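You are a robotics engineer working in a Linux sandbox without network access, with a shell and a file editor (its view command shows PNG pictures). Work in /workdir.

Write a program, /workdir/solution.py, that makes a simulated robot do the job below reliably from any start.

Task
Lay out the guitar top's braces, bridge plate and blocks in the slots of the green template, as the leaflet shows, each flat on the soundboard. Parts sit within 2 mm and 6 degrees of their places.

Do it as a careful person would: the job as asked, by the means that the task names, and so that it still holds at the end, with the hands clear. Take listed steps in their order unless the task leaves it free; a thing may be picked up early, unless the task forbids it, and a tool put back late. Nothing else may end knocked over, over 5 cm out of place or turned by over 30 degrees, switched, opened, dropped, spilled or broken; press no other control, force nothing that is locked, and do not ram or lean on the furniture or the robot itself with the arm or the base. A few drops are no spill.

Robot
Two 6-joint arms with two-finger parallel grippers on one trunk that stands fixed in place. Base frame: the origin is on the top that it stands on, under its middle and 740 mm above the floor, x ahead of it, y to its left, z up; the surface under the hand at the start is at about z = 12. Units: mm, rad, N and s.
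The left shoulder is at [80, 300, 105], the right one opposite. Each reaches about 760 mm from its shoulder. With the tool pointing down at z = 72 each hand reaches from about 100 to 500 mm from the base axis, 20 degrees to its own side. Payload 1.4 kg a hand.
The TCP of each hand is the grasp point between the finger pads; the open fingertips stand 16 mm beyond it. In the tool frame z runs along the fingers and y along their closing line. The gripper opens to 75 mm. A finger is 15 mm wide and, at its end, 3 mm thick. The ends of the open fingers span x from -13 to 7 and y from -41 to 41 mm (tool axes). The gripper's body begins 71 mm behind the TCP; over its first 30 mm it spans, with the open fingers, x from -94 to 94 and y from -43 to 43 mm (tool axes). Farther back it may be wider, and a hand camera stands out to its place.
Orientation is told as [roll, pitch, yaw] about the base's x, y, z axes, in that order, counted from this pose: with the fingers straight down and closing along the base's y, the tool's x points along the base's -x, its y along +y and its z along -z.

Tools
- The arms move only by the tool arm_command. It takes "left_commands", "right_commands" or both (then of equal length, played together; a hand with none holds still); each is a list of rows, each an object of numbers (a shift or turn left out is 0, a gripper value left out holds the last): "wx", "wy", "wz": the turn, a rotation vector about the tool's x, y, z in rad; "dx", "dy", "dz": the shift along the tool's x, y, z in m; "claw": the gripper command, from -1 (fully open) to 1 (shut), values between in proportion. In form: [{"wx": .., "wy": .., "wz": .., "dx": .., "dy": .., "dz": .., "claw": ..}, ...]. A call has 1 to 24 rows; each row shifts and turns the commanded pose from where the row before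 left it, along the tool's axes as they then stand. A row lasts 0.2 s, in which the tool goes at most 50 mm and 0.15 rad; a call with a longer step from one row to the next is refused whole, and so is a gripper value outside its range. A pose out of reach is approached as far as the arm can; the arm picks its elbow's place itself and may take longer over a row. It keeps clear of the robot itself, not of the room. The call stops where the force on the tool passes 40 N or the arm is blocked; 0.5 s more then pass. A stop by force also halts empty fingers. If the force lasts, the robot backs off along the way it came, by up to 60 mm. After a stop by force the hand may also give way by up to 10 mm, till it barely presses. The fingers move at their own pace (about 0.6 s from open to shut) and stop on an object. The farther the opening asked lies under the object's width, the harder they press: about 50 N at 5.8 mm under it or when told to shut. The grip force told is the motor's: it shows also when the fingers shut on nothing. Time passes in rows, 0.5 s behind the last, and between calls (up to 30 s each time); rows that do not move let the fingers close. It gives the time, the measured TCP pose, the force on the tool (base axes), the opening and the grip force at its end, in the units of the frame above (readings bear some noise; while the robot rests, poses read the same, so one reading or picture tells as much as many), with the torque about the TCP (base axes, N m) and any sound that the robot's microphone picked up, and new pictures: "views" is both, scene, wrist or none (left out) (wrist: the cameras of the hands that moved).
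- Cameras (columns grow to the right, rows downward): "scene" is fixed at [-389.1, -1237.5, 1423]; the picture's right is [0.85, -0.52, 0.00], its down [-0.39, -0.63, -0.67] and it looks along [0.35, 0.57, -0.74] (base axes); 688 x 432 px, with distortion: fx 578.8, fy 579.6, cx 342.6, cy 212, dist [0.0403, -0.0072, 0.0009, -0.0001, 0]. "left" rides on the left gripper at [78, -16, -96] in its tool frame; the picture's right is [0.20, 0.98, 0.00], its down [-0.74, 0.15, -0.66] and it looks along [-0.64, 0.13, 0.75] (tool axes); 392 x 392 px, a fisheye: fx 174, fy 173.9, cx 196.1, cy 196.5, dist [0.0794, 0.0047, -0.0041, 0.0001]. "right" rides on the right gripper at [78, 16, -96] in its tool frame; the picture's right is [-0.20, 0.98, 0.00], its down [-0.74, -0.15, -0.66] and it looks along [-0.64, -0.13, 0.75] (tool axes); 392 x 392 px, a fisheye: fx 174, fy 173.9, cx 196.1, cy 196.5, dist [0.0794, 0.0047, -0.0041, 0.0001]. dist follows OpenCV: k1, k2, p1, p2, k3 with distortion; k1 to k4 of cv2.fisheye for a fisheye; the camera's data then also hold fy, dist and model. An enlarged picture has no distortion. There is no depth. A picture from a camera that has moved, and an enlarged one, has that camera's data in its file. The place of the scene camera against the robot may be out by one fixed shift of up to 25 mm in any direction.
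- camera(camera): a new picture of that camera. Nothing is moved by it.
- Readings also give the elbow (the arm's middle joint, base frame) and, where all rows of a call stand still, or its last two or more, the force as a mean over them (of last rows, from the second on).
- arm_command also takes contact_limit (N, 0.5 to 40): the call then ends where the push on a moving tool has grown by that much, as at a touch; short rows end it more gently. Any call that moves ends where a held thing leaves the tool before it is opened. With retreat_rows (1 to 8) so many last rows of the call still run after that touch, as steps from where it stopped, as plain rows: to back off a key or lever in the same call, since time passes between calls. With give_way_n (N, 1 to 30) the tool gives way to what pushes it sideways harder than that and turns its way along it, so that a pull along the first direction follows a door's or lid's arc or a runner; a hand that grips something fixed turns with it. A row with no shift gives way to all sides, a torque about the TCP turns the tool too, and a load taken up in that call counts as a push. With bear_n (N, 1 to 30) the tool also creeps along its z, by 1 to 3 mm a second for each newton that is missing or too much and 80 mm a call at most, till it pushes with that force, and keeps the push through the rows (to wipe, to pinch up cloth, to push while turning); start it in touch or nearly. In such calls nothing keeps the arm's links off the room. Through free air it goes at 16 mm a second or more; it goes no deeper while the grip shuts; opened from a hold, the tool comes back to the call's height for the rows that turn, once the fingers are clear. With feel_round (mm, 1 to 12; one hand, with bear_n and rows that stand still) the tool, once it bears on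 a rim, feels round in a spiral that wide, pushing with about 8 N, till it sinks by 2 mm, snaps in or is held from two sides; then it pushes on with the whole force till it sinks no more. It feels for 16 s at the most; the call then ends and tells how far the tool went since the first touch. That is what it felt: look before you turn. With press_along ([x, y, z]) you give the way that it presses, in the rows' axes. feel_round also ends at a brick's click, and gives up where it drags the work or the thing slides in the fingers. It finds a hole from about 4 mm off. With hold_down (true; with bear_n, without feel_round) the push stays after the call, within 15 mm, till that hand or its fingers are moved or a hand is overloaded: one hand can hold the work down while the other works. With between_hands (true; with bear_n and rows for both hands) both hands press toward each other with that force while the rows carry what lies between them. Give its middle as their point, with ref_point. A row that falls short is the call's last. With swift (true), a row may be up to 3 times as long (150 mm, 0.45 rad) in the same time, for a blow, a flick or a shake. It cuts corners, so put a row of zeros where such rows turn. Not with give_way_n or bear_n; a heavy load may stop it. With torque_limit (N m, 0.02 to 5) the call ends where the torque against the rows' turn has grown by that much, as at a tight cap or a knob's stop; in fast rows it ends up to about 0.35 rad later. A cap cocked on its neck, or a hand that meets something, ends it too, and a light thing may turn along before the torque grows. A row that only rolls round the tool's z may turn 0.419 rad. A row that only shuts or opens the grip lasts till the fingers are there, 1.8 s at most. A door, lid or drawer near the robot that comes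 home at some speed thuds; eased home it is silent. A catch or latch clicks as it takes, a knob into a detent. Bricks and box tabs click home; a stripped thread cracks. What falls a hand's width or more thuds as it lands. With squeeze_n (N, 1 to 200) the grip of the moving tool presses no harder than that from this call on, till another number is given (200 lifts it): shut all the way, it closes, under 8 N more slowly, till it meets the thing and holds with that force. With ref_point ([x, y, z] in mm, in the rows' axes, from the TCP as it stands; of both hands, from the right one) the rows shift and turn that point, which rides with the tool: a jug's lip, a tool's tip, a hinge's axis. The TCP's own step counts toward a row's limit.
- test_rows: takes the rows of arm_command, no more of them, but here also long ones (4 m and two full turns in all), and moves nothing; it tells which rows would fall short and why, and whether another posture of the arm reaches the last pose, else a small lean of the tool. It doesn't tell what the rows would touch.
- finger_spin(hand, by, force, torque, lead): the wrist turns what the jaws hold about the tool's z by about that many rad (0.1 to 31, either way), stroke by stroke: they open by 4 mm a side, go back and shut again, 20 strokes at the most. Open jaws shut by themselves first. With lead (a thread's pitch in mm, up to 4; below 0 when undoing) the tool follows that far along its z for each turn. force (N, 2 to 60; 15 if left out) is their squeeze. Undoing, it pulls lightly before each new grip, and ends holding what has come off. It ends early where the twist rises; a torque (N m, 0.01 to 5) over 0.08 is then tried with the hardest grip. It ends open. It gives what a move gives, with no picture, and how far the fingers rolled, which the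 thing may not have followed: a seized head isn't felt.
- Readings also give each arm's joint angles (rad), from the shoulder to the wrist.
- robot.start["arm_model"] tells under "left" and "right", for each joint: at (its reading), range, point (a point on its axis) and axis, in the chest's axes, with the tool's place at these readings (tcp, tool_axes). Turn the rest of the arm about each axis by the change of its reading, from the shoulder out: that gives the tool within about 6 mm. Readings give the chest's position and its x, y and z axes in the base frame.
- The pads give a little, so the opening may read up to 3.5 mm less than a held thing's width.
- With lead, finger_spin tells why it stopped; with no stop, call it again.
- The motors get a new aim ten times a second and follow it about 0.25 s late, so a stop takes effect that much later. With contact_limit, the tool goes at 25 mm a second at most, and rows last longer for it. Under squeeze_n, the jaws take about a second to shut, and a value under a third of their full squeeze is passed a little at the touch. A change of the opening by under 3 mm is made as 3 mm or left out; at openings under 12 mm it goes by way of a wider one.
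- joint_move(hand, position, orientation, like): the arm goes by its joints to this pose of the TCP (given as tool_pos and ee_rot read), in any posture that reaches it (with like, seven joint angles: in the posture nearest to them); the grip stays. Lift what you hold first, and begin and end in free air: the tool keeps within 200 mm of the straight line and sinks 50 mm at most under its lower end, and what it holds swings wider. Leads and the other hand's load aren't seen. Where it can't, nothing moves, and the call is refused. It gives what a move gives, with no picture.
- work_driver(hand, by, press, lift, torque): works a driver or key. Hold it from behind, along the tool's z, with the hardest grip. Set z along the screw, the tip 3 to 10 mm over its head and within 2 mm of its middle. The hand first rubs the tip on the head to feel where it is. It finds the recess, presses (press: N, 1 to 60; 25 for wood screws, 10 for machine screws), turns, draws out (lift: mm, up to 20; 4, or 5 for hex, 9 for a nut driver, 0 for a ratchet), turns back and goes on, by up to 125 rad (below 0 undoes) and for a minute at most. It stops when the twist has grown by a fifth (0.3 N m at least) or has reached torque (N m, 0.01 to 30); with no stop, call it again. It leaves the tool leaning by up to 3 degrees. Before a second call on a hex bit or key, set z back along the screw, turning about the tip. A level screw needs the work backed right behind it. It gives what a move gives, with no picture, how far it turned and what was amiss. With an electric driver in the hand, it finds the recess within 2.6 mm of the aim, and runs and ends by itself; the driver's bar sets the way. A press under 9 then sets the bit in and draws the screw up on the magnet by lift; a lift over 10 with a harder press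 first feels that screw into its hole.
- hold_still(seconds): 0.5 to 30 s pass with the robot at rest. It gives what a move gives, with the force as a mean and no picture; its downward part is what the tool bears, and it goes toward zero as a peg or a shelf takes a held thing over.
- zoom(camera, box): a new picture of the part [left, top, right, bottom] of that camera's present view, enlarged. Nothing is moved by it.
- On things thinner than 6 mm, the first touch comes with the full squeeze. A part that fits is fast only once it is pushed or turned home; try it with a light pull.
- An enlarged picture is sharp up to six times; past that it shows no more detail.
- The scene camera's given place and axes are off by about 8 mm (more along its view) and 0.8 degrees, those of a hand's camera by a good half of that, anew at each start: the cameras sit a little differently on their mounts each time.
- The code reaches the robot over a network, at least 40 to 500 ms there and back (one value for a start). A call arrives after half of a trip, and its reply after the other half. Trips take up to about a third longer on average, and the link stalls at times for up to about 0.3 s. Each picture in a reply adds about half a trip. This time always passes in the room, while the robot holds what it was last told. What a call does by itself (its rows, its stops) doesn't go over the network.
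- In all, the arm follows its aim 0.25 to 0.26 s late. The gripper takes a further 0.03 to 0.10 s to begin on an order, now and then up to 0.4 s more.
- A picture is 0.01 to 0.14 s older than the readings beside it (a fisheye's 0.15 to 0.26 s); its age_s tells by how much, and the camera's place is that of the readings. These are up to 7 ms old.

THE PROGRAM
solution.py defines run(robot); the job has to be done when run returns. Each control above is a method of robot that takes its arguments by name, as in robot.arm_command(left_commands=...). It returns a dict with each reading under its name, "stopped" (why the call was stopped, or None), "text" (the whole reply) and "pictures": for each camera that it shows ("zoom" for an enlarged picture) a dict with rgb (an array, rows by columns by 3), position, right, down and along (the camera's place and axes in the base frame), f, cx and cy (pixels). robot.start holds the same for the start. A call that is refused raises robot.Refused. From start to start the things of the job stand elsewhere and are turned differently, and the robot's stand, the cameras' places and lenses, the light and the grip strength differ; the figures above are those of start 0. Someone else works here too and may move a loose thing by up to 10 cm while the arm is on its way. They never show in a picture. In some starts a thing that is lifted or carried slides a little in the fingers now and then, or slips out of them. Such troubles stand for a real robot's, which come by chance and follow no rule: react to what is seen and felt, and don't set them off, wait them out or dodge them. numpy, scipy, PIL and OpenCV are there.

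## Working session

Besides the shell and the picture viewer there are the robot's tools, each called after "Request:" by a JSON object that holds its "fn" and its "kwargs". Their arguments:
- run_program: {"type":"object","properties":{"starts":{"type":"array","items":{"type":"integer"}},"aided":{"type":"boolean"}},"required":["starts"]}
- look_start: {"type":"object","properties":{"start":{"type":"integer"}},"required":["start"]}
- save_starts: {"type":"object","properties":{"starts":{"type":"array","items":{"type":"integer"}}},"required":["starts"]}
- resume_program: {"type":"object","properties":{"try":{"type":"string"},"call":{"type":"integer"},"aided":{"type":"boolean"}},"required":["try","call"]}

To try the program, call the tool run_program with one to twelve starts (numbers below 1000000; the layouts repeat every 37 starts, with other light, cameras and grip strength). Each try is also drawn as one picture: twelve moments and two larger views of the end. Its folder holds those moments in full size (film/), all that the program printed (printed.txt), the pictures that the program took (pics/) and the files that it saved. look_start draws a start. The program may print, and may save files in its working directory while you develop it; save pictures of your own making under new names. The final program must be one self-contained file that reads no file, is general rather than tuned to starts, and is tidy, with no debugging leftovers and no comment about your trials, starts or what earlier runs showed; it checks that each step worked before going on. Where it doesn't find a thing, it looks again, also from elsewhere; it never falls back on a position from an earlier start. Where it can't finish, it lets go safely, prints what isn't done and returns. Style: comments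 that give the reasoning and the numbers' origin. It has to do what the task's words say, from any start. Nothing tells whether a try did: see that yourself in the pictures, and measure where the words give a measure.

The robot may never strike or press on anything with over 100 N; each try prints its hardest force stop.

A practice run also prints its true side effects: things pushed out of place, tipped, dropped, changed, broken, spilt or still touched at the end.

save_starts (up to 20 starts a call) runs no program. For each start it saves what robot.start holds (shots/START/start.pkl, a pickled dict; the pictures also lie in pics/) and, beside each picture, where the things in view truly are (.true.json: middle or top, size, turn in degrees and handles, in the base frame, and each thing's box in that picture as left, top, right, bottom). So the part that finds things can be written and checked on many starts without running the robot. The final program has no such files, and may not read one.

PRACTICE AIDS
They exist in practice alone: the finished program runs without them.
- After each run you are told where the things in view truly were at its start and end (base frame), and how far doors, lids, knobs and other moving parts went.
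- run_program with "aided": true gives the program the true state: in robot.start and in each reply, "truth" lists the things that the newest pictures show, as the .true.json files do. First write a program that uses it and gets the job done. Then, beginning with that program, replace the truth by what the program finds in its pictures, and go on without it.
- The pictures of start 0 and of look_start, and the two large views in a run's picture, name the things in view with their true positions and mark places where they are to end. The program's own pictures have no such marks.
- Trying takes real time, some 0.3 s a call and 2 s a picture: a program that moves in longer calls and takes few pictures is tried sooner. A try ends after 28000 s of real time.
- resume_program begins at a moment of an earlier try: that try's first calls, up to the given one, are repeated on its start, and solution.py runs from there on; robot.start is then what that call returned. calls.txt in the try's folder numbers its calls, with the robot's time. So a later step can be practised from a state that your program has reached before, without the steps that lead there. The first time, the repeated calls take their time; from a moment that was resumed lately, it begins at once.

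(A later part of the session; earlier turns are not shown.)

```bash
cd /workdir; cat src/40_arm.py src/50_space.py src/55_grasps.py
```

```text
# ----------------------------------------------------------------------------------------------
# An arm: its moves, its camera and its calibration
# ----------------------------------------------------------------------------------------------

class Setback(Exception):
    """A step did not work; whoever catches this looks at things anew."""


class Arm:
    """`q`, `goal` and `aim` are joint angles as read, as wanted and as commanded."""

    FULL_OPENING = 75.0
    FOLDED = np.array([0, -0.55, 1.35, 1.68, 0, 0])  # the hand 300 mm up and within 240 mm of the foot
    ROW_UNITS = np.array([1000, 1000, 1000, 1, 1, 1])
    FRICTION = np.array([1.5, 2.5, 2, 9, 9, 8]) / 1000  # how far each joint stops short of its aim

    def __init__(self, robot, side):
        start = robot.start
        self.robot, self.side = robot, side
        chest = frame(np.transpose(start["chest axes"]), start["chest position"])
        self.linkage = Linkage(start["arm_model"][side], chest)
        self.zero, self.stand = np.zeros(6), np.eye(4)  # the errors of the joints' zeros and of the foot
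        self.part = self.grip = None  # what it holds, and that part's pose in the tool's frame
        self.note(start)
        self.aim = self.goal = self.q
        self.first_picture = start["pictures"][side]
        self.mount = self.finger_mount = inverse(self.linkage.tool(self.q)) @ View(self.first_picture).pose

    def folded(self, azimuth=1.3, spin=0.0):
        """A folded posture, by default the one out of the other arm's way. Angles count toward its own side."""
        return self.FOLDED + np.sign(self.linkage.foot[1]) * np.array([azimuth, 0, 0, 0, 0, spin])

    def note(self, reply):
        read = frame(Rotation.from_euler("xyz", reply[f"{self.side}_ee_rot"]).as_matrix(), reply[f"{self.side}_tool_pos"])
        self.q = self.linkage.solve(read @ TOOL_DOWN)
        self.opening = reply[f"{self.side}_width"]
        self.force = np.array(reply.get(f"{self.side}_mean force", reply[f"{self.side}_ft_force"]))
        if self.part is not None:
            self.part.pose = self.tool @ self.grip

    def frames(self, q):
        """Where the links truly are at these readings."""
        return [self.stand @ pose for pose in self.linkage.frames(q + self.zero + self.linkage.sag(q))]

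    @property
    def tool(self):
        return self.frames(self.q)[-1]

    def solve(self, tool):
        """The readings at which the tool truly has these poses."""
        q = self.linkage.solve(inverse(self.stand) @ tool) - self.zero
        return q - self.linkage.sag(q - self.linkage.sag(q))

    def send(self, aims, opening=None, **options):
        """Play one row for each aim."""
        goal, self.goal = self.goal, self.aim  # as it has to be if this fails
        if self.linkage.room(aims[-1]) < -0.01:
            raise Setback(f"the {self.side} arm does not reach that far")
        for first in range(0, len(aims), 24):
            rows, commanded = [], self.linkage.tool(self.aim)
            for pose in self.linkage.tool(np.array(aims[first:first + 24])):
                # The robot rounds a row to 0.1 mm and 0.1 mrad; the next row makes up for that.
                step = (to_twist(inverse(commanded) @ pose) / self.ROW_UNITS).round(4)
                commanded = commanded @ from_twist(step * self.ROW_UNITS)
                rows.append(dict(zip(("dx", "dy", "dz", "wx", "wy", "wz"), step.tolist())))
            if opening is not None:
                rows[0]["claw"] = float(np.clip(1 - 2 * opening / self.FULL_OPENING, -1, 1))
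            try:
                reply = self.robot.arm_command(**{f"{self.side}_commands": rows}, **options)
            except self.robot.Refused as refusal:
                raise Setback(f"a move was refused: {refusal}")
            self.note(reply)
            keep('send', self.side, self.aim, self.linkage.solve(commanded), self.q, np.array(aims[first:first + 24]), self.force, reply['text'])  #DEV
            stopped = reply["stopped"] or next((reply[key] for key in reply if "out of reach" in key), None)
            if not stopped and norm((self.linkage.tool(self.q) - commanded)[:3, 3]) > 20:
                stopped = "the hand is far from its aim"
            self.aim = self.goal = self.q if stopped else self.linkage.solve(commanded)
            if stopped:
                log('stop', stopped)  #DEV
                raise Setback(f"the {self.side} arm was stopped: {stopped}")
        self.goal = goal

    def follow(self, postures, pace=35.0, rest=3):
        """Go through postures at up to `pace` mm a row, easing in and out, and come to rest."""
        corners = np.array([self.goal, *postures])
        dense = np.vstack([corners[:1], *(np.linspace(a, b, 21)[1:] for a, b in zip(corners, corners[1:]))])
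        poses = self.linkage.tool(dense)
        steps = to_twist(inverse(poses[:-1]) @ poses[1:])
        effort = np.r_[0, np.cumsum(np.maximum(norm(steps[:, :3]) / pace, norm(steps[:, 3:]) / (0.025 + pace / 400)))]
        count = int(np.ceil(effort[-1])) + 2
        speeds = np.minimum(np.minimum(np.arange(1, count + 1), np.arange(count, 0, -1)), 3)
        marks = np.cumsum(speeds) / speeds.sum() * effort[-1]
        aims, lead = [], self.aim - self.goal
        for goal in np.transpose([np.interp(marks, effort, angles) for angles in dense.T]):
            # Each joint is aimed ahead by what its friction holds it back.
            lead = np.clip(lead + 10 * (goal - self.goal), -self.FRICTION, self.FRICTION)
            self.goal = goal
            aims.append(goal + lead)
        self.send([*aims, *[aims[-1]] * rest])

    def settle(self):
        """Shake the friction out of the joints, which shows where the robot really aims.

        All rows are relative, so without this a small difference would never be made good.
        """
        self.send([self.goal + self.FRICTION * size for size in np.repeat([2.5, -2, 1.5, -1.1, 0.7, 0], 2)])
        off = to_twist(inverse(self.linkage.tool(self.aim)) @ self.linkage.tool(self.q))
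        log('settle', tw(from_twist(off)))  #DEV
        trust = 1 if norm(off * [1, 1, 1, 200, 200, 200]) > 2.5 else 0.5  # any call scatters by half a mm
        self.aim = self.goal = self.aim + trust * (self.q - self.aim)

    def glide(self, *tools, pace=12.0, rest=1):
        """Go through tool poses that lie near each other."""
        self.follow(self.solve(np.array(tools)), pace, rest)
        log('glide off', (self.tool - tools[-1])[:3, 3].round(1), 'dq', (1000 * (self.q - self.goal)).round(), 'F', self.force)  #DEV

    def reach(self, tool):
        """Glide to a pose, and edge the aim on till the height is right to half a mm."""
        self.glide(tool)
        for _ in range(5):
            off = (self.tool - tool)[2, 3]
            if abs(off) < 0.5:
                break
            self.send([self.aim + self.solve(shift(z=-0.8 * np.clip(off, -2, 2)) @ tool) - self.goal] * 2)

    def lift(self, tool):
        """Rise to a pose, or, if that is out of reach, about as high by leaning the upper arm back."""
        posture = self.solve(tool)
        if self.linkage.room(posture) < 0.02:
            lever = norm(self.tool[:2, 3] - self.linkage.foot[:2])
            posture = self.goal - np.eye(6)[1] * min((tool - self.tool)[2, 3] / lever, 0.3)
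        self.follow([np.clip(posture, self.linkage.low + 0.02, self.linkage.high - 0.02)], 12)

    def lower(self, tool, depth):
        """Come down to a pose and go on by steps till the hand lags and bears on something."""
        self.glide(tool, pace=6)
        free_force, free_lag = min(self.force[2], 3), min((self.tool - tool)[2, 3], 1)
        for sunk in np.arange(2, depth + 1.5, 1.5):
            self.glide(shift(z=-sunk) @ tool)
            lag = (self.tool - tool)[2, 3] + sunk
            if lag - free_lag > 1.3 and self.force[2] - free_force > 3:
                return True
            free_lag = min(free_lag, (lag + free_lag) / 2)
        return False

    def open_to(self, opening, squeeze=200):
        self.send([self.aim] * 3, opening, squeeze_n=squeeze)

    def look(self):
        return View(self.robot.camera(camera=self.side)["pictures"][self.side], self)

    def zoom(self, points, least=0.19):
        """An enlarged view of the points, at least so many rad to each side (0.19 is six times)."""
        lens = View(self.first_picture, self)

        def window(points):
            local = place(inverse(lens.pose), points)
            plane = local[:, :2] / np.maximum(local[:, 2:], 0.05 * norm(local)[:, None])
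            return np.array([plane.min(0), plane.max(0)])

        # The picture spans the box's corners without the fisheye's bend, so work back from that span.
        low, high = np.clip(window(points), -1.9, 1.9)
        middle = (low + high) / 2
        wanted = middle + np.array([[-1], [1]]) * np.clip(0.55 * max(high - low), least * np.hypot(1, norm(middle)), 1.3)
        centre = lens.project(place(lens.pose, (*middle, 1)))
        box = least_squares(lambda box: (window(lens.eye + lens.rays(box[[[0, 1], [0, 3], [2, 1], [2, 3]]])) - wanted).ravel(),
                            np.clip(np.r_[centre - 8, centre + 8], 1, lens.size[0] - 1), bounds=(0, lens.size[0])).x
        log('box', box, wanted.ravel())  #DEV
        return View(self.robot.zoom(camera=self.side, box=box.tolist())["pictures"]["zoom"], self)

    def find_mount(self):
        """See where the camera truly sits by looking at the fingers at three openings."""
        views = []
        for opening in (self.FULL_OPENING, 40, 10):
            self.open_to(opening)
            views.append(self.zoom(place(self.tool, [(7, y, z) for y in (-42, 42) for z in (20, -10)])))
        fit = Fingers().fit(views)
        log('mount', self.side, fit.share, tw(inverse(views[0].tool) @ fit.pose))  #DEV
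        if fit.share > 0.7:
            self.mount = self.finger_mount = inverse(fit.pose) @ views[0].pose
        return fit.share > 0.7


class Calibration:
    """The errors of both arms and the template's pose, from sightings of the template and the bench."""

    # How large an arm's errors may well be: joint zeros, the pose of its foot, its camera's mount.
    SPREAD = np.array([0.02, 0.012, 0.012, 0.04, 0.04, 0.04, 8, 4, 2, 0.01, 0.025, 0.001, 0.2, 0.2, 0.2, 0.006, 0.006, 0.006])

    def __init__(self, arms, template_pose):
        self.arms, self.template_pose = arms, template_pose
        self.sightings = {arm.side: [] for arm in arms}
        self.levels = {arm.side: [] for arm in arms}
        self.values = np.r_[template_pose[:3, 3], yaw_of(template_pose), np.zeros(len(self.SPREAD) * len(arms))]

    def add(self, view, fit):
        camera = inverse(fit.pose) @ view.pose
        # The fit's uncertainty, carried over to the camera, plus the arm's own play (1 mm, 4 mrad).
        back = camera[:3, :3].T
        carry = np.block([[back, back @ np.cross(camera[:3, 3], np.eye(3))], [np.zeros((3, 3)), back]])
        spread = carry @ inverse(fit.information) @ carry.T + np.diag([1] * 3 + [0.004 ** 2] * 3)
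        self.sightings[view.side].append((view.q, camera, inverse(np.linalg.cholesky(spread))))

    def add_level(self, arm, point, doubt):
        """Note that a point, as the arm now sees or feels it, lies on the bench."""
        self.levels[arm.side].append((arm.q, place(inverse(arm.tool), [point]), doubt))

    @staticmethod
    def unpack(arm, errors):
        foot = shift(*arm.linkage.foot)
        return errors[:6], foot @ from_twist(errors[6:12]) @ inverse(foot), from_twist(errors[12:]) @ arm.finger_mount

    def misfit(self, values):
        template = flat_pose(*values[:4])
        misfits = [[(values[2] - TEMPLATE_HEIGHT) / 0.3]]
        for arm, errors in zip(self.arms, values[4:].reshape(len(self.arms), -1)):
            zero, stand, mount = self.unpack(arm, errors)
            misfits.append(errors / self.SPREAD)
            if self.sightings[arm.side]:
                q, cameras, weights = map(np.array, zip(*self.sightings[arm.side]))
                tools = stand @ arm.linkage.tool(q + zero + arm.linkage.sag(q))
                misfits.append((weights @ to_twist(inverse(template @ cameras) @ tools @ mount)[..., None]).ravel())
            if self.levels[arm.side]:
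                q, points, doubts = map(np.array, zip(*self.levels[arm.side]))
                tools = stand @ arm.linkage.tool(q + zero + arm.linkage.sag(q))
                misfits.append(place_each(tools, points)[:, 0, 2] / doubts)
        return np.concatenate(misfits)

    def solve(self):
        self.values = least_squares(self.misfit, self.values, loss="soft_l1", f_scale=2, x_scale="jac", max_nfev=15).x
        self.template_pose = flat_pose(*self.values[:4])
        for arm, errors in zip(self.arms, self.values[4:].reshape(len(self.arms), -1)):
            arm.zero, arm.stand, arm.mount = self.unpack(arm, errors)


# ----------------------------------------------------------------------------------------------
# Free space, and ways through it
# ----------------------------------------------------------------------------------------------

# Balls (tool x, y, z, radius) that cover the gripper with its camera, and a finger from its pad out.
HAND_BALLS = np.array([(x, y, -72, 20) for x in (-78, -44, -10) for y in (-28, 0, 28)]
                      + [(-44, 0, -110, 45), (-44, 0, -166, 50), (45, 0, -100, 20), (84, 14, -104, 22), (84, -14, -104, 22)])
FINGER_BALLS = np.array([(x, radius, z, radius) for z, back, radius in
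                         ((14.4, -3.5, 1.6), (8, -10, 2.2), (0, -18, 3), (-14, -33, 4.2), (-28, -55, 7.5), (-45, -80, 11))
                         for x in np.linspace(back, FINGERTIP_X[1] - radius, 3)])


def hand_balls(opening):
    finger = FINGER_BALLS + [0, opening / 2, 0, 0]
    return np.vstack([HAND_BALLS, finger, finger * [1, -1, 1, 1]])


def ground_mask(view, doubt=0.0):
    """The pixels that show the bench, the template, or something small with bench all round it.

    Those within `doubt` (rad) of anything else are left out.
    """
    rgb, clear = cv2.GaussianBlur(view.rgb, (0, 0), 0.8), view.clear_pixels(3)
    warm = (rgb[..., :2].max(-1) + 8) / (rgb[..., 2] + 8) > 1.18  # wall, floor and paper stay under 1.1
    mask = ((warm | (greenness(rgb) > 0.08) & (rgb[..., 1] > rgb[..., 2])) & clear).astype(np.uint8)
    outlines = cv2.findContours(cv2.erode(mask, None), cv2.RETR_EXTERNAL, cv2.CHAIN_APPROX_SIMPLE)[0]
    # Drawings on the leaflets have these colours too, but make small patches.
    large = [outline for outline in outlines if cv2.contourArea(outline) > 0.08 * mask.size]
    mask = cv2.dilate(cv2.drawContours(np.zeros_like(mask), large, -1, 1, cv2.FILLED), None) > 0
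    return mask & (distance_transform_edt(mask | ~clear) > doubt * view.focal[0])


class Space:
    """What the arms must keep clear of: the robot, the parts, and all that was not seen to be free.

    A line of sight that ends on the bench runs through free air, and nothing hangs over the bench.
    So each cell of a plan keeps the lowest height at which such a line has crossed it.
    """

    CELL, LAYER = 10.0, 20.0
    CORNER = np.array([-300.0, -1150.0, 0.0])
    FOLD_RADIUS, FOLD_HEIGHT = 265.0, 240.0  # the room round and over its foot that a folded arm takes

    def __init__(self, arms):
        self.arms, self.parts = arms, []
        self.cells = self.CORNER + self.CELL * np.stack([*np.mgrid[:126, :231], np.zeros((126, 231))], -1)
        self.levels = np.arange(0, 641, self.LAYER)
        self.random = np.random.default_rng(0)
        self.forget()

    def forget(self):
        self.free_from = np.full(self.cells.shape[:2], np.inf)
        for arm in self.arms:
            self.free_from[norm(self.cells - arm.linkage.foot) < self.FOLD_RADIUS] = self.FOLD_HEIGHT
        # The robot's base has its own model, and behind it there is only the open room.
        self.free_from[(self.distance_to_base(self.cells) < 40) | (self.cells[..., 0] < 0)] = 0
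        self.distances = None

    def carve(self, view, doubt=0.0):
        mask = ground_mask(view, doubt).astype(np.float32)
        for z in self.levels[self.levels < view.eye[2] - 30]:
            points = self.cells + z * UP
            steep = norm(points - view.eye) < 2.6 * (view.eye[2] - z)  # flat lines magnify any error
            self.free_from[(self.free_from > z) & steep & (sample(mask, view.project(points)) > 0.9)] = z
        self.distances = None

    def distance_to_unseen(self, points):
        if self.distances is None:
            free = self.levels >= np.where(self.free_from > 40, self.free_from, 0)[..., None]
            self.distances = distance_transform_edt(free, (self.CELL, self.CELL, self.LAYER)) - self.CELL / 2
        index = (points - self.CORNER) / (self.CELL, self.CELL, self.LAYER)
        return map_coordinates(self.distances, np.moveaxis(index, -1, 0), order=1, mode="nearest")

    def distance_to_base(self, points):
        """From the mast, and from the arms' feet with their plates (sizes from pictures)."""
        distances = [box_distance(points, np.eye(4), (-300, -45, 0), (45, 45, 900))]
        for foot in (arm.linkage.foot for arm in self.arms):
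            distances += [segment_distance(points, foot, foot + 105 * UP) - 55,
                          box_distance(points, shift(*foot), (-37, -101, 0), (37, 101, 22))]
        return np.minimum.reduce(distances)

    def distance_to_robot(self, points, moving):
        """From the base and from the other arm, which is always folded away first."""
        distance = self.distance_to_base(points)
        for arm in self.arms:
            if arm is not moving:
                links = arm.frames(arm.folded())[1:]
                joints = [pose[:3, 3] for pose in (*links, links[-1] @ arm.mount)]
                for a, b in zip(joints, joints[1:]):
                    distance = np.minimum(distance, segment_distance(points, a, b) - 85)
        return distance

    def distance_to_parts(self, points, but=None):
        distance = np.full(points.shape[:-1], 1e3)
        for part in self.parts:
            if part is not but:
                half = part.shape.size / 2
                distance = np.minimum(distance, box_distance(points, part.pose, half * [-1, -1, 0], half * [1, 1, 2]))
        return distance

    def clearance(self, arm, postures, opening, part=None, grip=None, floor=LOW_THINGS):
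        """For each posture, the least gap between the arm, with its load, and anything else."""
        _, shoulder, elbow, forearm, _, tool = arm.frames(postures)
        shoulder, elbow, forearm = (pose[:, None, :3, 3] for pose in (shoulder, elbow, forearm))
        balls = hand_balls(opening)
        points, radii = place_each(tool, balls[:, :3]), balls[:, 3]
        if grip is not None:
            load = place_each(tool @ grip, part.shape.outline)
            points, radii = np.concatenate([points, load], 1), np.r_[radii, np.zeros(load.shape[1])]
        own = (segment_distance(points, shoulder, elbow) - 42 - radii).min(1)
        links = elbow + (forearm - elbow) * np.linspace(0, 1, 5)[:, None]
        points, radii = np.concatenate([points, links], 1), np.r_[radii, 45, 45, 45, 45, 50]
        gaps = np.minimum.reduce([self.distance_to_unseen(points), self.distance_to_robot(points, arm),
                                  self.distance_to_parts(points, part), points[..., 2] - floor])
        return np.minimum(own, (gaps - radii).min(1))

    def route(self, arm, goal, floor=LOW_THINGS):
        """Postures that lead to the goal: the shortest free way through a net of random ones."""
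        def clearance(postures):
            return self.clearance(arm, postures, arm.opening, arm.part, arm.grip, floor)

        ends = np.array([arm.q, goal])
        for count, scatter in ((0, 0), (200, 0.12), (500, 0.3), (1000, 0.6)):
            mixes = self.random.uniform(size=(count, 1)) + self.random.normal(0, scatter, (count, 4))[:, [0, 1, 1, 1, 2, 3]]
            nodes = ends[0] + np.clip(mixes, 0, 1) * (ends[1] - ends[0])
            nodes += self.random.normal(0, scatter, (count, 6)) * [0.3, 1, 1, 0.6, 0.3, 0.6]
            nodes = nodes[arm.linkage.room(nodes) > 0.06]
            nodes = np.vstack([ends, nodes])
            margins = np.minimum(clearance(nodes) - 1, 12)
            usable = np.r_[0, 1, 2 + np.flatnonzero(margins[2:] == 12)[:70]]
            nodes, margins = nodes[usable], margins[usable]
            swing = norm((nodes[:, None] - nodes) * [450, 450, 350, 260, 200, 160])  # about the way in mm
            height = arm.linkage.tool(nodes)[:, 2, 3]
            cost = (swing + 20) * (1 + (height[:, None] + height) / (200 if arm.part else 2000))
            free = set()
            for _ in range(250):
                previous, way = dijkstra(cost, indices=1, return_predecessors=True)[1], [0]
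                if previous[0] < 0:
                    break
                while way[-1] != 1:
                    a, b = way[-1], previous[way[-1]]
                    steps = int(swing[a, b] / 12) + 2
                    if (a, b) not in free:
                        if (clearance(np.linspace(nodes[a], nodes[b], steps)) < np.linspace(margins[a], margins[b], steps)).any():
                            cost[a, b] = cost[b, a] = np.inf
                            break
                        free.add((a, b))
                    way.append(b)
                else:
                    return nodes[way[1:]]
        raise Setback(f"no free way for the {arm.side} arm")

    def viewpoints(self, arm, points, distance, toward, spin, floor):
        """Postures from which the camera sees the points from about that way and distance, best first."""
        count = 3000
        ways = unit(toward + self.random.normal(size=(count, 3)) * self.random.uniform(0, 0.6, (count, 1)))
        spans = distance * np.exp(self.random.normal(0.1, 0.3, count))
        # The gripper and the lens leave a window of 0.35 by 0.8 rad to each side, 0.1 rad off the tool's z.
        eyes = (shift(*(points.mean(0) + ways * spans[:, None]).T) @ turn(2, np.arctan2(ways[:, 1], ways[:, 0]))
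                @ turn(1, np.arccos(ways[:, 2])) @ turn(2, self.random.uniform(-np.pi, np.pi, count)) @ TOOL_DOWN)
        postures = arm.solve(eyes @ turn(1, 0.1) @ shift(*-arm.mount[:3, 3]))
        outside = (abs(unit(place_each(inverse(eyes), points))[..., :2]) - (0.3, 0.6)).max((1, 2)).clip(0)
        cost = 3 * norm(ways - toward) + 3 * abs(np.log(spans / distance)) + 0.25 * norm(postures - arm.q) + 30 * outside
        if spin is not None:
            cost += abs(postures[:, 5] - spin)
        postures = postures[np.argsort(cost)]
        postures = postures[arm.linkage.room(postures) > 0.06]
        return postures[self.clearance(arm, postures, arm.opening, floor=floor) > 15]


# ----------------------------------------------------------------------------------------------
# Grasps
# ----------------------------------------------------------------------------------------------

GRASP = np.dtype([("tool", float, (4, 4)),  # the tool's pose in the part's frame before the fingers shut
                  ("grip", float, (4, 4)),  # the part's pose in the tool's frame after that
                  ("opening", float), ("tips", float),  # the fingertips' height over the part's underside
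                  ("cost", float), ("square", bool)])


@functools.cache
def grasps_of(shape, square):
    """Ways to take a part across its width, best first.

    A square grasp meets both sides flat and leaves free what goes into the slot. The others reach
    farther: the hand rolls over the part or stands askew to it, and the squeeze turns it straight.
    """
    thin, tall = shape.thin, shape.height > LOW_THINGS
    span = max(0, shape.length / 2 - 30) * (0.6 if square else 0.8)
    pitches = np.arange(-8, 9, 4) if square and thin else np.arange(-20, 56, 5)
    rolls = [0] if square else [-6, 0, 6] if thin else np.arange(-40, 41, 8)
    skews = [0] if square or shape.width > 15 else np.arange(-50, 51, 10)
    flip, offset, pitch, roll, skew = (values.ravel() for values in np.meshgrid(
        (0, np.pi), np.unique(np.linspace(-span, span, 13 if square else 5)), *map(np.radians, (pitches, rolls, skews))))
    tips = shape.height - 25 if tall else min(shape.height / 2, 6.5) if square else 0.0
    overlap = shape.height - tips - 3
    gap = (shape.width * np.cos(roll) + overlap * abs(np.sin(roll))) / np.cos(skew) + 2 * overlap * abs(np.tan(skew))
    opening = gap + np.where((roll == 0) | tall, 13, 6)
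    # The middle between the fingertips lies over the lowest corner of a tip by this much:
    height = tips + 6 * abs(np.sin(pitch)) * np.cos(roll) + (not tall) * (opening / 2 + 3) * abs(np.sin(roll))
    over = shape.height - height
    hand = TOOL_DOWN @ turn(1, -pitch) @ shift(-np.mean(FINGERTIP_X), 0, -FINGERTIP_Z)
    depth = over * np.cos(roll) - (shape.width - over * abs(np.tan(roll))) / 2 * abs(np.sin(roll))
    grasps = np.recarray(len(flip), GRASP)
    grasps.tool = turn(2, flip) @ shift(offset) @ turn(2, skew) @ shift(0, over / 2 * np.tan(roll), height) @ turn(0, roll) @ hand
    grasps.grip = inverse(turn(2, flip) @ shift(offset, 0, shape.height - depth) @ hand)
    grasps.opening, grasps.tips, grasps.square = opening, tips, square
    # The camera should see the end that points its way; its view ends 0.36 rad off the tool's z.
    end = place_each(grasps.grip @ turn(2, flip), np.array([[-shape.length / 2, 0, 0]]))[:, 0] - (78, 0, -96)
    unseen = np.maximum(np.arctan2(end[:, 0], end[:, 2]) - 0.33, 0)
    grasps.cost = (3 * pitch ** 2 + (offset / 50) ** 2 + 30 * square * unseen
                   + 150 / min(shape.height - 6, 16) * roll ** 2 + shape.length / 15 * skew ** 2)
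    along = offset * np.cos(flip)
    top = np.interp(shape.length / 2 - abs(along), (0, shape.taper + 1e-6), (TOE_HEIGHT, shape.height))
    usable = (opening < 70) & (depth + 4 * abs(np.sin(pitch)) - shape.height + top > (1.5 if thin else 3.5))
    if shape.notch:
        usable &= abs(along - NOTCH_X) > 17
    return grasps[usable][np.argsort(grasps.cost[usable], kind="stable")]
```

```bash
cd /workdir; cat src/60_survey.py
```

```text
# ----------------------------------------------------------------------------------------------
# Getting to know the bench
# ----------------------------------------------------------------------------------------------

class Part:
    def __init__(self, shape, pose):
        self.shape, self.pose = shape, pose
        self.slot = None  # once it was seen to sit in one
        self.laid = False  # whether the robot has laid it on the bare bench

    @property
    def solid(self):
        return moved_planes(self.shape.planes, self.pose)

    @property
    def corners(self):
        return place(self.pose, self.shape.corners)

    @property
    def lowest(self):
        return self.corners[:, 2].min()

    @property
    def middle(self):
        return place(self.pose, self.shape.middle)


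class Survey:
    """Moves the arms about, and finds the template and the parts with the hands' cameras."""

    OVER_BLOCKS = 85.0
    SLANTS = (0.6, -0.5, 0.0)  # of the first, second and third close look at a patch

    def __init__(self, robot):
        self.robot = robot
        self.arms = [Arm(robot, side) for side in ("left", "right")]
        self.space = Space(self.arms)
        self.parts = self.space.parts
        self.template = Template()
        self.calibration = None
        self.random = self.space.random
        self.patches = []  # of wood colour, not yet explained
        self.examined = []  # patches that showed no missing part, once for each close look
        self.bare = np.zeros(self.space.cells.shape[:2], bool)  # cells seen to be empty bench
        self.seen_from = np.full(self.bare.shape, np.inf)  # the least distance from which each was seen

    def park(self, arm):
        if norm(arm.q - arm.folded()) > 0.2:
            arm.follow(self.space.route(arm, arm.folded()), rest=0)

    def travel(self, arm, posture, floor=LOW_THINGS):
        """Take an arm to a posture by a free way, with the other one folded away."""
        for other in self.arms:
            if other is not arm:
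                self.park(other)
        arm.follow(self.space.route(arm, posture, floor), 25 if arm.part else 35)
        if norm((arm.tool - arm.frames(posture)[-1])[:3, 3]) > 5:
            arm.settle()
            arm.follow([posture])

    def look_at(self, arm, points, distance, toward=UP, spin=None):
        for posture in self.space.viewpoints(arm, np.atleast_2d(points), distance, toward, spin, self.OVER_BLOCKS)[:3]:
            with contextlib.suppress(Setback):
                return self.travel(arm, posture, self.OVER_BLOCKS)
        raise Setback("no place to look from")

    def begin(self):
        """Fold the arms, look all round, and calibrate on the template."""
        for arm in self.arms:
            mounted = arm.find_mount()
            drawn_in = arm.FOLDED + arm.q * [1, 0, 0, 0, 0, 1]
            arm.follow([drawn_in, arm.folded()])
            if not mounted and not arm.find_mount():
                raise Setback(f"the {arm.side} camera does not show its fingers")
        sweep = []
        for arm in self.arms:
            for azimuth in np.linspace(1.5, -0.9, 5):
                arm.follow([arm.folded(azimuth, 1.5)])
                sweep.append((arm, arm.look()))
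                self.space.carve(sweep[-1][1], doubt=0.08)  # an uncalibrated hand is some degrees off
            arm.follow([arm.folded()], rest=0)
        scene = View(self.robot.camera(camera="scene")["pictures"]["scene"])
        for view in [scene, *sorted((view for _, view in sweep), key=lambda v: -(greenness(v.rgb) > 0.15).sum())[:3]]:
            if self.calibrate(self.template.search(view, (300, 0), 600, np.radians(np.arange(0, 360, 4)))[0]):
                break
        else:
            raise Setback("the template was not found")
        self.space.forget()
        for arm, view in sweep:
            view.anchor(arm)
            self.take_in(view)
            keep('sweep', view)  #DEV

    def calibrate(self, guess):
        """Sight the template with both arms from several sides. Tells whether it is where guessed."""
        self.calibration = Calibration(self.arms, guess)
        for arm in sorted(self.arms, key=lambda a: norm(a.linkage.foot - guess[:3, 3])):
            inward = unit(arm.linkage.foot - guess[:3, 3])
            for distance, slant, spin in ((350, 0.5, 0), (240, 0.3, 1.5), (300, 0.9, -1.5), (220, 0.3, 0)):
                pose = self.calibration.template_pose
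                with contextlib.suppress(Setback):
                    self.look_at(arm, place(pose, (20, 0, 0)), distance, unit(UP + slant * inward), spin)
                    view = arm.zoom(place(pose, self.template.points), least=0.5)
                    self.calibration.add(view, self.sight_template([view], 150))
                    self.calibration.solve()
            if not self.calibration.sightings[arm.side]:
                return False
        return True

    def sight_template(self, views, span=40):
        self.template.solids = [part.solid for part in self.parts]
        fit = self.template.find(views, self.calibration.template_pose, span)
        keep('sight', views, fit)  #DEV
        log('sight', views[0].side, fit.share, fit.count, tw(inverse(self.calibration.template_pose) @ fit.pose))  #DEV
        if fit.share < 0.6 or fit.count < 50:
            raise Setback("the template does not show")
        return fit

    def distance_to_board(self, points):
        return box_distance(points * [1, 1, 0] + 10 * UP, self.calibration.template_pose, *BOARD)

    def within_reach(self, points):
        return (np.min([norm(points - arm.linkage.foot) for arm in self.arms], 0) < 760) & (points[..., 0] > -30)

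    def solids(self, but=None):
        """What may hide a part: the other parts, the work board and the lower half of the template."""
        board = [(x, y, z) for x, y in itertools.product(*np.transpose(BOARD)[:2]) for z in (0, BOARD_HEIGHT)]
        sheet = [(x, y, z) for x, y in OUTLINE[::4] for z in (0, TEMPLATE_HEIGHT - 3)]
        under = self.calibration.template_pose @ shift(z=-TEMPLATE_HEIGHT)
        return ([part.solid for part in self.parts if part is not but]
                + [moved_planes(hull_planes(points), under) for points in (board, sheet)])

    def wood_on_bench(self, view, masks, where=True):
        ground = view.on_level(np.stack(np.meshgrid(*map(np.arange, view.size)), -1), BOARD_HEIGHT)
        return [patch for patch in patches_in(view, masks, where & (self.distance_to_board(ground) > 3))
                if self.within_reach(patch.middle) and np.median(self.distance_to_board(patch.points)) > 7]

    def take_in(self, view):
        """Note the free space, the bare bench and the wood that a wide view shows. Gives the wood's patches."""
        cells, masks = self.space.cells, wood_masks(view)
        self.space.carve(view)
        distances = norm(cells - view.eye)
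        better = (distances < np.minimum(2.2 * view.eye[2], np.maximum(self.seen_from, 330))) \
            & (sample(view.clear_pixels(10).astype(np.float32), view.project(cells)) > 0.9)
        around = np.array([(x, y, 0) for x in (-3.3, 0, 3.3) for y in (-3.3, 0, 3.3)])
        if better.any():
            self.bare[better] = sample(masks["bench"], view.project(cells[better][:, None] + around)).min(1) > 0.5
            self.seen_from[better] = distances[better]
        patches = self.wood_on_bench(view, masks, ground_mask(view))
        self.patches += patches
        return patches

    def explained(self, patch):
        return hidden(patch.eye, patch.points, [part.solid for part in self.parts], 6 + patch.distance / 40).mean() > 0.8

    def look_with_either(self, points, distance, toward=UP):
        """Look at points with the nearer empty hand, or else with the other. Gives the arm that does."""
        for arm in sorted(self.arms, key=lambda a: norm(a.linkage.foot - points.mean(0))):
            if arm.part is None:
                with contextlib.suppress(Setback):
                    self.look_at(arm, points, distance, toward)
                    return arm
        raise Setback("no place to look from")

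    def side_view(self, a, b, slant, lengthwise=0.0):
        """The way from which to see the top and the handier side and end of a part that lies from a to b."""
        inward = min((arm.linkage.foot - (a + b) / 2 for arm in self.arms), key=norm)
        inward *= np.sign(norm(inward) - 230)  # close to its foot an arm can only look from farther out
        across, along = (way * np.sign(dot(way, inward)) for way in (unit(np.cross(b - a, UP)), unit(b - a)))
        return unit(UP + slant * across + lengthwise * along)

    def examine(self, patch, slant):
        """Look closely at a patch, and add the part that makes it to the known ones."""
        self.examined.append(patch)
        ends = patch.ends(self.random)
        arm = self.look_with_either(ends, 190 + 0.3 * norm(ends[1] - ends[0]), self.side_view(*ends, slant))

        def same(patch, others):
            return sorted((other for other in others if patch.gap(other) < 30 and not self.explained(other)), key=patch.gap)[:1]

        for wide in same(patch, self.take_in(arm.look())):
            patch.points = wide.points
            view = arm.zoom(grown(wide.points, 12))
            masks = wood_masks(view)
            for close in same(wide, self.wood_on_bench(view, masks)):
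                missing = self.missing()
                shapes = dict.fromkeys(LOWER_CROSS if shape.notch else shape for shape in missing + [SPACER])
                found = recognise(view, masks[patch.wood], close, shapes, self.solids(), self.random)
                if found and found[0].notch:
                    found = self.tell_cross_brace(arm, found[1])
                if found and found[0] is SPACER:
                    self.examined += [patch] * len(self.SLANTS)
                elif found and found[0] in missing:
                    part = Part(*found)
                    self.parts.append(part)
                    self.examined.pop()  # what is left of the patch is another thing
                    if not part.shape.thin and part.lowest < 8:
                        self.calibration.add_level(arm, part.middle * [1, 1, 0] + part.lowest * UP, 3)

    def tell_cross_brace(self, arm, pose):
        """Which cross brace lies there and which way round, by its notch; None if that doesn't show."""
        view = arm.zoom(grown(place(pose, [(NOTCH_X, 0, 8), (-NOTCH_X, 0, 8)]), 20))
        signs = notch_signs(view, pose)
        log('notch', signs.ravel(), pp(pose))  #DEV
        keep('notch', view, pose)  #DEV
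        second, first = np.sort(signs.ravel())[-2:]
        face, end = np.unravel_index(signs.argmax(), (2, 2))
        if first > max(0.08, 2.5 * second):
            return (LOWER_CROSS, UPPER_CROSS)[face], pose @ turn(2, np.pi * end)
        return None

    def missing(self):
        shapes = [slot.shape for slot in SLOTS]
        for part in self.parts:
            shapes.remove(part.shape)
        return shapes

    def search(self, shapes, near=None):
        """Look for missing parts of these shapes: twice at each patch of wood, where the bench was seen worst, at each patch again."""
        cells = self.space.cells
        for _ in range(80):
            woods = {shape.wood for shape in self.missing() if shape in shapes}
            self.patches = [patch for patch in self.patches if not self.explained(patch)]
            if not woods:
                break
            here = min((arm.tool[:3, 3] for arm in self.arms), key=lambda point: point[2]) if near is None else near
            looks = {patch: sum(patch.gap(other) < 15 or patch is other for other in self.examined)
                     for patch in self.patches if patch.wood in woods}
            fewest = min(looks.values(), default=len(self.SLANTS))
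            on_bench = self.within_reach(cells) & (distance_transform_edt(~self.bare) < 6)
            poorly_seen = cv2.blur((on_bench & (self.seen_from > 380)).astype(np.float32), (15, 15)) * on_bench
            with contextlib.suppress(Setback):
                if fewest > 1 and poorly_seen.max() > 0.04:
                    target = cells.reshape(-1, 3)[(poorly_seen / (norm(cells - here) + 200)).argmax()]
                    self.seen_from[(norm(cells - target) < 80) & (self.seen_from > 380)] = 380
                    log('explore', target)  #DEV
                    self.take_in(self.look_with_either(target[None], 260).look())
                elif fewest < len(self.SLANTS):
                    self.examine(min((patch for patch in looks if looks[patch] == fewest),
                                     key=lambda patch: norm(patch.middle - here) + patch.distance), self.SLANTS[fewest])
                else:
                    break
        self.calibration.solve()
```

```bash
cd /workdir; cat src/70_handling.py
```

```text
# ----------------------------------------------------------------------------------------------
# Taking a part up, laying it down and seating it
# ----------------------------------------------------------------------------------------------

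CARRY_HEIGHT = 46.0  # of a carried part's underside: clear of the low things and the seated braces
FULL_PITCH = 0.14  # of a part as it enters its slot


def raised(tool, rise):
    """Tool poses drawn back along the fingers till they are so much higher."""
    return tool @ shift(z=rise / tool[..., 2, 2])


def lifted(pose):
    """A part's poses at the carrying height over the given ones."""
    return shift(z=np.maximum(CARRY_HEIGHT - pose[..., 2, 3], 15)) @ pose


def squared(grip):
    """A part's pose in the tool's frame once flat pads have centred it and turned it straight."""
    across = np.array([0, np.sign(grip[1, 1]), 0])
    along = unit(grip[:3, 0] * [1, 0, 1])
    return frame(np.transpose([along, across, np.cross(along, across)]), grip[:3, 3] * [1, 0, 1])


def offsets(shape, seat, pose):
    """How far a part's corners lie from where they would in a seat, along the seat's axes."""
    return place(inverse(seat) @ pose, shape.corners) - shape.corners


def tipped(shape, end, side, x=0.0, y=0.0, z=0.0, roll=1.0, pitch=1.0):
    """Poses of a part, in its seat's frame, with the corner at one end and side (1 or -1) lowest.

    That corner lies x and y toward its walls and z higher than when seated. Roll and pitch count
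    in full tilts: at these the corner hangs 2 mm under its neighbour, and the part's first 30 mm
    alone dip into the slot.
    """
    corner = shift(end * shape.length / 2, side * shape.width / 2)
    tilt = turn(1, end * pitch * FULL_PITCH) @ turn(0, -side * roll * min(0.28, 2 / shape.width))
    return corner @ shift(end * x, side * y, z) @ tilt @ inverse(corner)


def insertion(shape, end, side, lever):
    """The poses at which a part, held `lever` mm from its leading end, is aimed to work it into its slot.

    The slot has half a mm of play and the arm errs by two. So the lowest corner is dipped in well
    away from the walls, and pushed against the side wall and then the end wall; the soft joints take
    up what is aimed too far (0.4 N for each mm). From there the part is let down flat and rocked.
    """
    dip = 1 + lever / 30  # a long part pivots between the pads, so it can be aimed deeper
    rim = SLOT_DEPTH - 2  # the corner's height while the other side lies on the rim
    level = (dip - 1) / lever / FULL_PITCH
    return tipped(shape, end, side, *np.transpose([
        (-3, -2, 7, 1, 1), (-3, -2, rim - 0.7 * dip, 1, 1), (-3, 8, rim - 1.2 * dip, 1, 1),
        (-3, 1, -dip, 0.5, 1), (7, 1, -dip, 0.3, 1), (3, 0.5, -dip - 1, 0.3, level),
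        (1, -3, -1.5, -0.3, 0), (0, 3, -1.5, 0.3, 0), (0, 0, -3, 0, 0)]))


class Handler(Survey):
    def __init__(self, robot):
        super().__init__(robot)
        self.snags = []  # places where a grasp has failed

    def view_part(self, arm, part, doubt):
        """An enlarged view of what shows of a part that may lie `doubt` mm off."""
        points = place(part.pose, part.shape.edge_points)
        points = points[View(arm.first_picture, arm).shows(points)]
        if len(points) < 10:
            raise Setback(f"the {part.shape.name} is out of sight")
        return arm.zoom(grown(points, doubt))

    def track(self, views, part, spread, wider=None):
        """Fit a part anew, near where it was; if that fits badly, search for it within the wider spread."""
        outline, wider = Silhouette(part.shape, self.solids(part)), np.array(wider or spread)
        fit = fit_edges(outline, views, part.pose, (4, 2.5, 1.5, 1, 0.6), spread)
        for _ in range(3):
            if fit.share < 0.85:
                starts = np.array([part.pose @ from_twist(twist) for twist in self.random.normal(size=(400, 6)) * wider])
                start = outline.search(views[-1], wood_masks(views[-1])[part.shape.wood], starts, wider / 2, self.random)
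                other = fit_edges(outline, views, start, (3, 1.5, 1, 0.6), wider, part.pose)
                fit = other if other.error < 0.7 * fit.error else fit
        keep('track', views[-1], part.shape, part.pose, fit, outline.solids)  #DEV
        log('track', part.shape.name, fit.share, fit.count, tw(inverse(part.pose) @ fit.pose).round(1), 'z', fit.pose[2, 3])  #DEV
        if fit.share < 0.5:
            raise Setback(f"the {part.shape.name} is not where it was")
        part.pose = fit.pose

    def track_held(self, arm, view, spread=None):
        """See how the part lies in the hand. The pads keep it straight, but it may slide between them."""
        askew = 0.05 if arm.part.shape.thin else 0.01
        self.track([view], arm.part, spread or (3, 0.3, 0.4, 0.02, 0.02, askew), spread or (6, 0.3, 4, 0.02, 0.15, askew))
        arm.grip = inverse(arm.tool) @ arm.part.pose

    def floor_under(self, point, margin=0.0):
        """The height of the bench, or of the work board or template if the point is within `margin` mm of it."""
        template = self.calibration.template_pose
        if cv2.pointPolygonTest(OUTLINE.astype(np.float32), place(inverse(template), point)[:2].tolist(), True) > -margin:
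            return template[2, 3]
        return BOARD_HEIGHT if self.distance_to_board(point) < margin else 0.0

    def feel_floor(self, arm, part, grasp):
        """Touch what lies under the fingertips, since pictures tell heights poorly. Gives the pose to shut them in."""
        shape, tool = part.shape, part.pose @ grasp.tool
        underside = place(part.pose, place(grasp.tool, (0, 0, FINGERTIP_Z)) * [1, 0, 0])
        served = shape.thin and not part.laid and not self.floor_under(underside)  # on or against its stand, whose rails may lie under a finger
        fingertips = place(tool, [(0, y * grasp.opening / 2, FINGERTIP_Z) for y in (-1, 1)])
        floors = [self.floor_under(tip, margin) for tip in fingertips for margin in (-3, 9)] + [STAND_HEIGHT] * int(served)
        on_bench = shift(z=-underside[2] - grasp.tips) @ tool
        if underside[2] > max(floors) + 6 or not arm.lower(shift(z=max(floors) + 4) @ on_bench, np.ptp(floors) + 9):
            return tool
        felt = (arm.tool - on_bench)[2, 3] + 0.3  # the hand bends by that much at a touch
        error = np.clip(felt - min(floors, key=lambda floor: abs(felt - floor)), -2, 3)
        log('floor at', felt, 'part', underside[2], floors)  #DEV
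        known = not served and self.floor_under(underside) == 0
        part.pose = shift(z=error - known * underside[2]) @ part.pose
        level = error + (not known) * underside[2]
        if level + shape.height - felt < 2:
            self.snags.append(underside)
            raise Setback(f"something lies under the fingers beside the {shape.name}")
        return shift(z=max(level + grasp.tips - 4 * served, felt + 0.6)) @ on_bench

    def pick(self, arm, part, grasp):
        shape = part.shape
        arm.open_to(grasp.opening)
        self.travel(arm, arm.solve(raised(part.pose @ grasp.tool, CARRY_HEIGHT)))
        arm.settle()
        self.track([self.view_part(arm, part, 12)], part, (5, 5, 1.5, 0.01, 0.01, 0.03))
        arm.glide(raised(part.pose @ grasp.tool, shape.height - grasp.tips + 3), rest=3)
        self.track([self.view_part(arm, part, 6)], part, (1, 1, 1, 0.005, 0.005, 0.02))
        tool = part.pose @ grasp.tool if shape.height > LOW_THINGS else self.feel_floor(arm, part, grasp)
        arm.reach(tool)
        arm.open_to(0)
        log('shut', arm.opening, tw(inverse(tool) @ arm.tool).round(1), DEV.reply[arm.side + '_grip_force'])  #DEV
        if not -3.6 < arm.opening - shape.width < (1.5 if grasp.square else 6):
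            self.snags.append(tool[:3, 3])
            raise Setback(f"the fingers missed the {shape.name}")
        arm.part, arm.grip = part, squared(inverse(arm.tool) @ part.pose) if grasp.square else grasp.grip
        part.laid = False
        arm.lift(lifted(arm.tool @ arm.grip) @ inverse(arm.grip) if grasp.square else raised(arm.tool, CARRY_HEIGHT))
        self.track_held(arm, self.view_part(arm, part, 10), None if grasp.square else (5, 1, 2, 0.2, 0.1, 0.05))

    def let_go(self, arm):
        arm.glide(arm.tool)  # takes the strain out of the arm, which would else jump as the fingers open
        arm.part = arm.grip = None
        arm.open_to(arm.opening + 8)
        arm.lift(raised(arm.tool, 35))

    def lay_down(self, arm, spot):
        part = arm.part
        self.travel(arm, arm.solve(lifted(spot) @ inverse(arm.grip)))
        arm.settle()
        touched = arm.lower(shift(z=7) @ spot @ inverse(arm.grip), 15)
        log('laid', touched, pp(inverse(spot) @ part.pose))  #DEV
        if not touched or part.pose[2, 3] > 14:
            raise Setback(f"the {part.shape.name} did not come down on the bench")
        self.let_go(arm)
        part.pose, part.laid = flat_pose(*part.pose[:3, 3] * [1, 1, 0.5], yaw_of(part.pose)), True

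    def sight_seat(self, arm, seat):
        """See the held part and the template from one place. Gives the seat, told in the template's frame, as seen."""
        views = [arm.look(), self.view_part(arm, arm.part, 15)]
        self.track_held(arm, views[1])
        return self.sight_template(views).pose @ seat

    def insert(self, arm, seat, end, side):
        """Work the held part into a seat, told in the base frame, with one corner first."""
        part, shape = arm.part, arm.part.shape
        # Set down askew on the rims first: that lays it level in the hand and tells its height.
        if shape is not UPPER_CROSS and arm.lower(seat @ shift(-3 * end, -2 * side, SLOT_DEPTH + 3) @ inverse(arm.grip), 7):
            rest = inverse(seat) @ part.pose
            held = place(rest, inverse(arm.grip)[:3, 3] * [1, 0, 0])
            log('rim at', held[2], pp(rest))  #DEV
            if abs(held[2] - SLOT_DEPTH) < 3:
                arm.grip = inverse(arm.tool) @ seat @ flat_pose(*rest[:2, 3], SLOT_DEPTH - 0.3, yaw_of(rest))
        tools = seat @ insertion(shape, end, side, shape.length / 2 - end * inverse(arm.grip)[0, 3]) @ inverse(arm.grip)
        c = np.array([(1, 1, 0), (-1, 1, 0)]) * shape.size / 2 * (end, side, 1)  #DEV
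        def show(tag): log(tag, ((place(inverse(seat) @ arm.tool @ arm.grip, c) - c) * (end, side, 1)).round(1), 'F', (arm.force @ seat[:3, :3] * (end, side, 1)).round())  #DEV
        arm.glide(tools[0], pace=6)
        arm.glide(*tools[1:3], pace=2)
        show('side')  #DEV
        arm.glide(*tools[3:5], pace=2)
        show('end')  #DEV
        arm.glide(*tools[5:], pace=1.5)
        show('home')  #DEV

    def is_home(self, arm, seat, seen, leniency):
        """Whether the held part is in a seat, told in the template's frame and as it was seen."""
        held = inverse(arm.grip)[:3, 3] * [1, 0, 0]
        if arm.part.shape.thin:
            seen = self.sight_template([arm.look()]).pose @ seat
        off = place(inverse(seen) @ arm.part.pose, held) - held
        log('OFF', arm.part.shape.name, off.round(1), arm.force)  #DEV
        # The fingertips meet the template before a thin part is down; it sinks in when let go.
        return (abs(off[:2]) - leniency < (2.2, 1)).all() if arm.part.shape.thin else off[2] - leniency < 0.7

    def seat_part(self, arm, seat):
        """Carry the held part to a seat, told in the template's frame, and leave it there."""
        part, seen = arm.part, self.calibration.template_pose @ seat
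        hover = shift(z=24 if part.shape is UPPER_CROSS else 12)
        self.travel(arm, arm.solve(lifted(seen) @ inverse(arm.grip)))
        # The end on the camera's side leads first, since it is seen best.
        for attempt, (end, side) in enumerate(((1, -1), (1, 1), (1, -1), (-1, -1), (1, 1))):
            arm.glide(hover @ seen @ inverse(arm.grip), pace=8)
            arm.settle()
            seen = self.sight_seat(arm, seat)
            self.insert(arm, seen, end * np.sign(arm.grip[0, 0]), -1 if part.shape is BRIDGE_PLATE else side)
            if self.is_home(arm, seat, seen, 0.15 * attempt):
                self.let_go(arm)
                part.pose = self.calibration.template_pose @ seat
                return
        raise Setback(f"the {part.shape.name} does not go into its slot")

    def inspect(self, part, seat):
        """Look at a part from aslant, and from other sides if it seems amiss. Tells whether it sits in the seat."""
        template, views = self.calibration.template_pose, []
        ends = place(template @ seat, np.outer((-0.5, 0.5), (part.shape.length, 0, 0)))
        for slant, lengthwise in ((0.8, 0.5), (-0.5, 0.5), (0, 0)):
            with contextlib.suppress(Setback):
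                arm = self.look_with_either(part.corners, 170 + 0.3 * part.shape.length, self.side_view(*ends, slant, lengthwise))
                view = arm.zoom(grown(part.corners, 25))
                view.move(template @ inverse(self.sight_template([arm.look(), view]).pose))
                views.append(view)
                self.track(views, part, (0.4, 0.3, 2, 0.1, 0.05, 0.005) if len(views) == 1 else (3, 3, 3, 0.2, 0.1, 0.03))
                off = abs(offsets(part.shape, template @ seat, part.pose)).max(0)
                log('INSPECT', part.shape.name, off.round(1), truth_near(part))  #DEV
                if (off < (2, 2, 2.4)).all():  # a corner that is caught on the rim lies 4 mm high
                    return True
        return False
```

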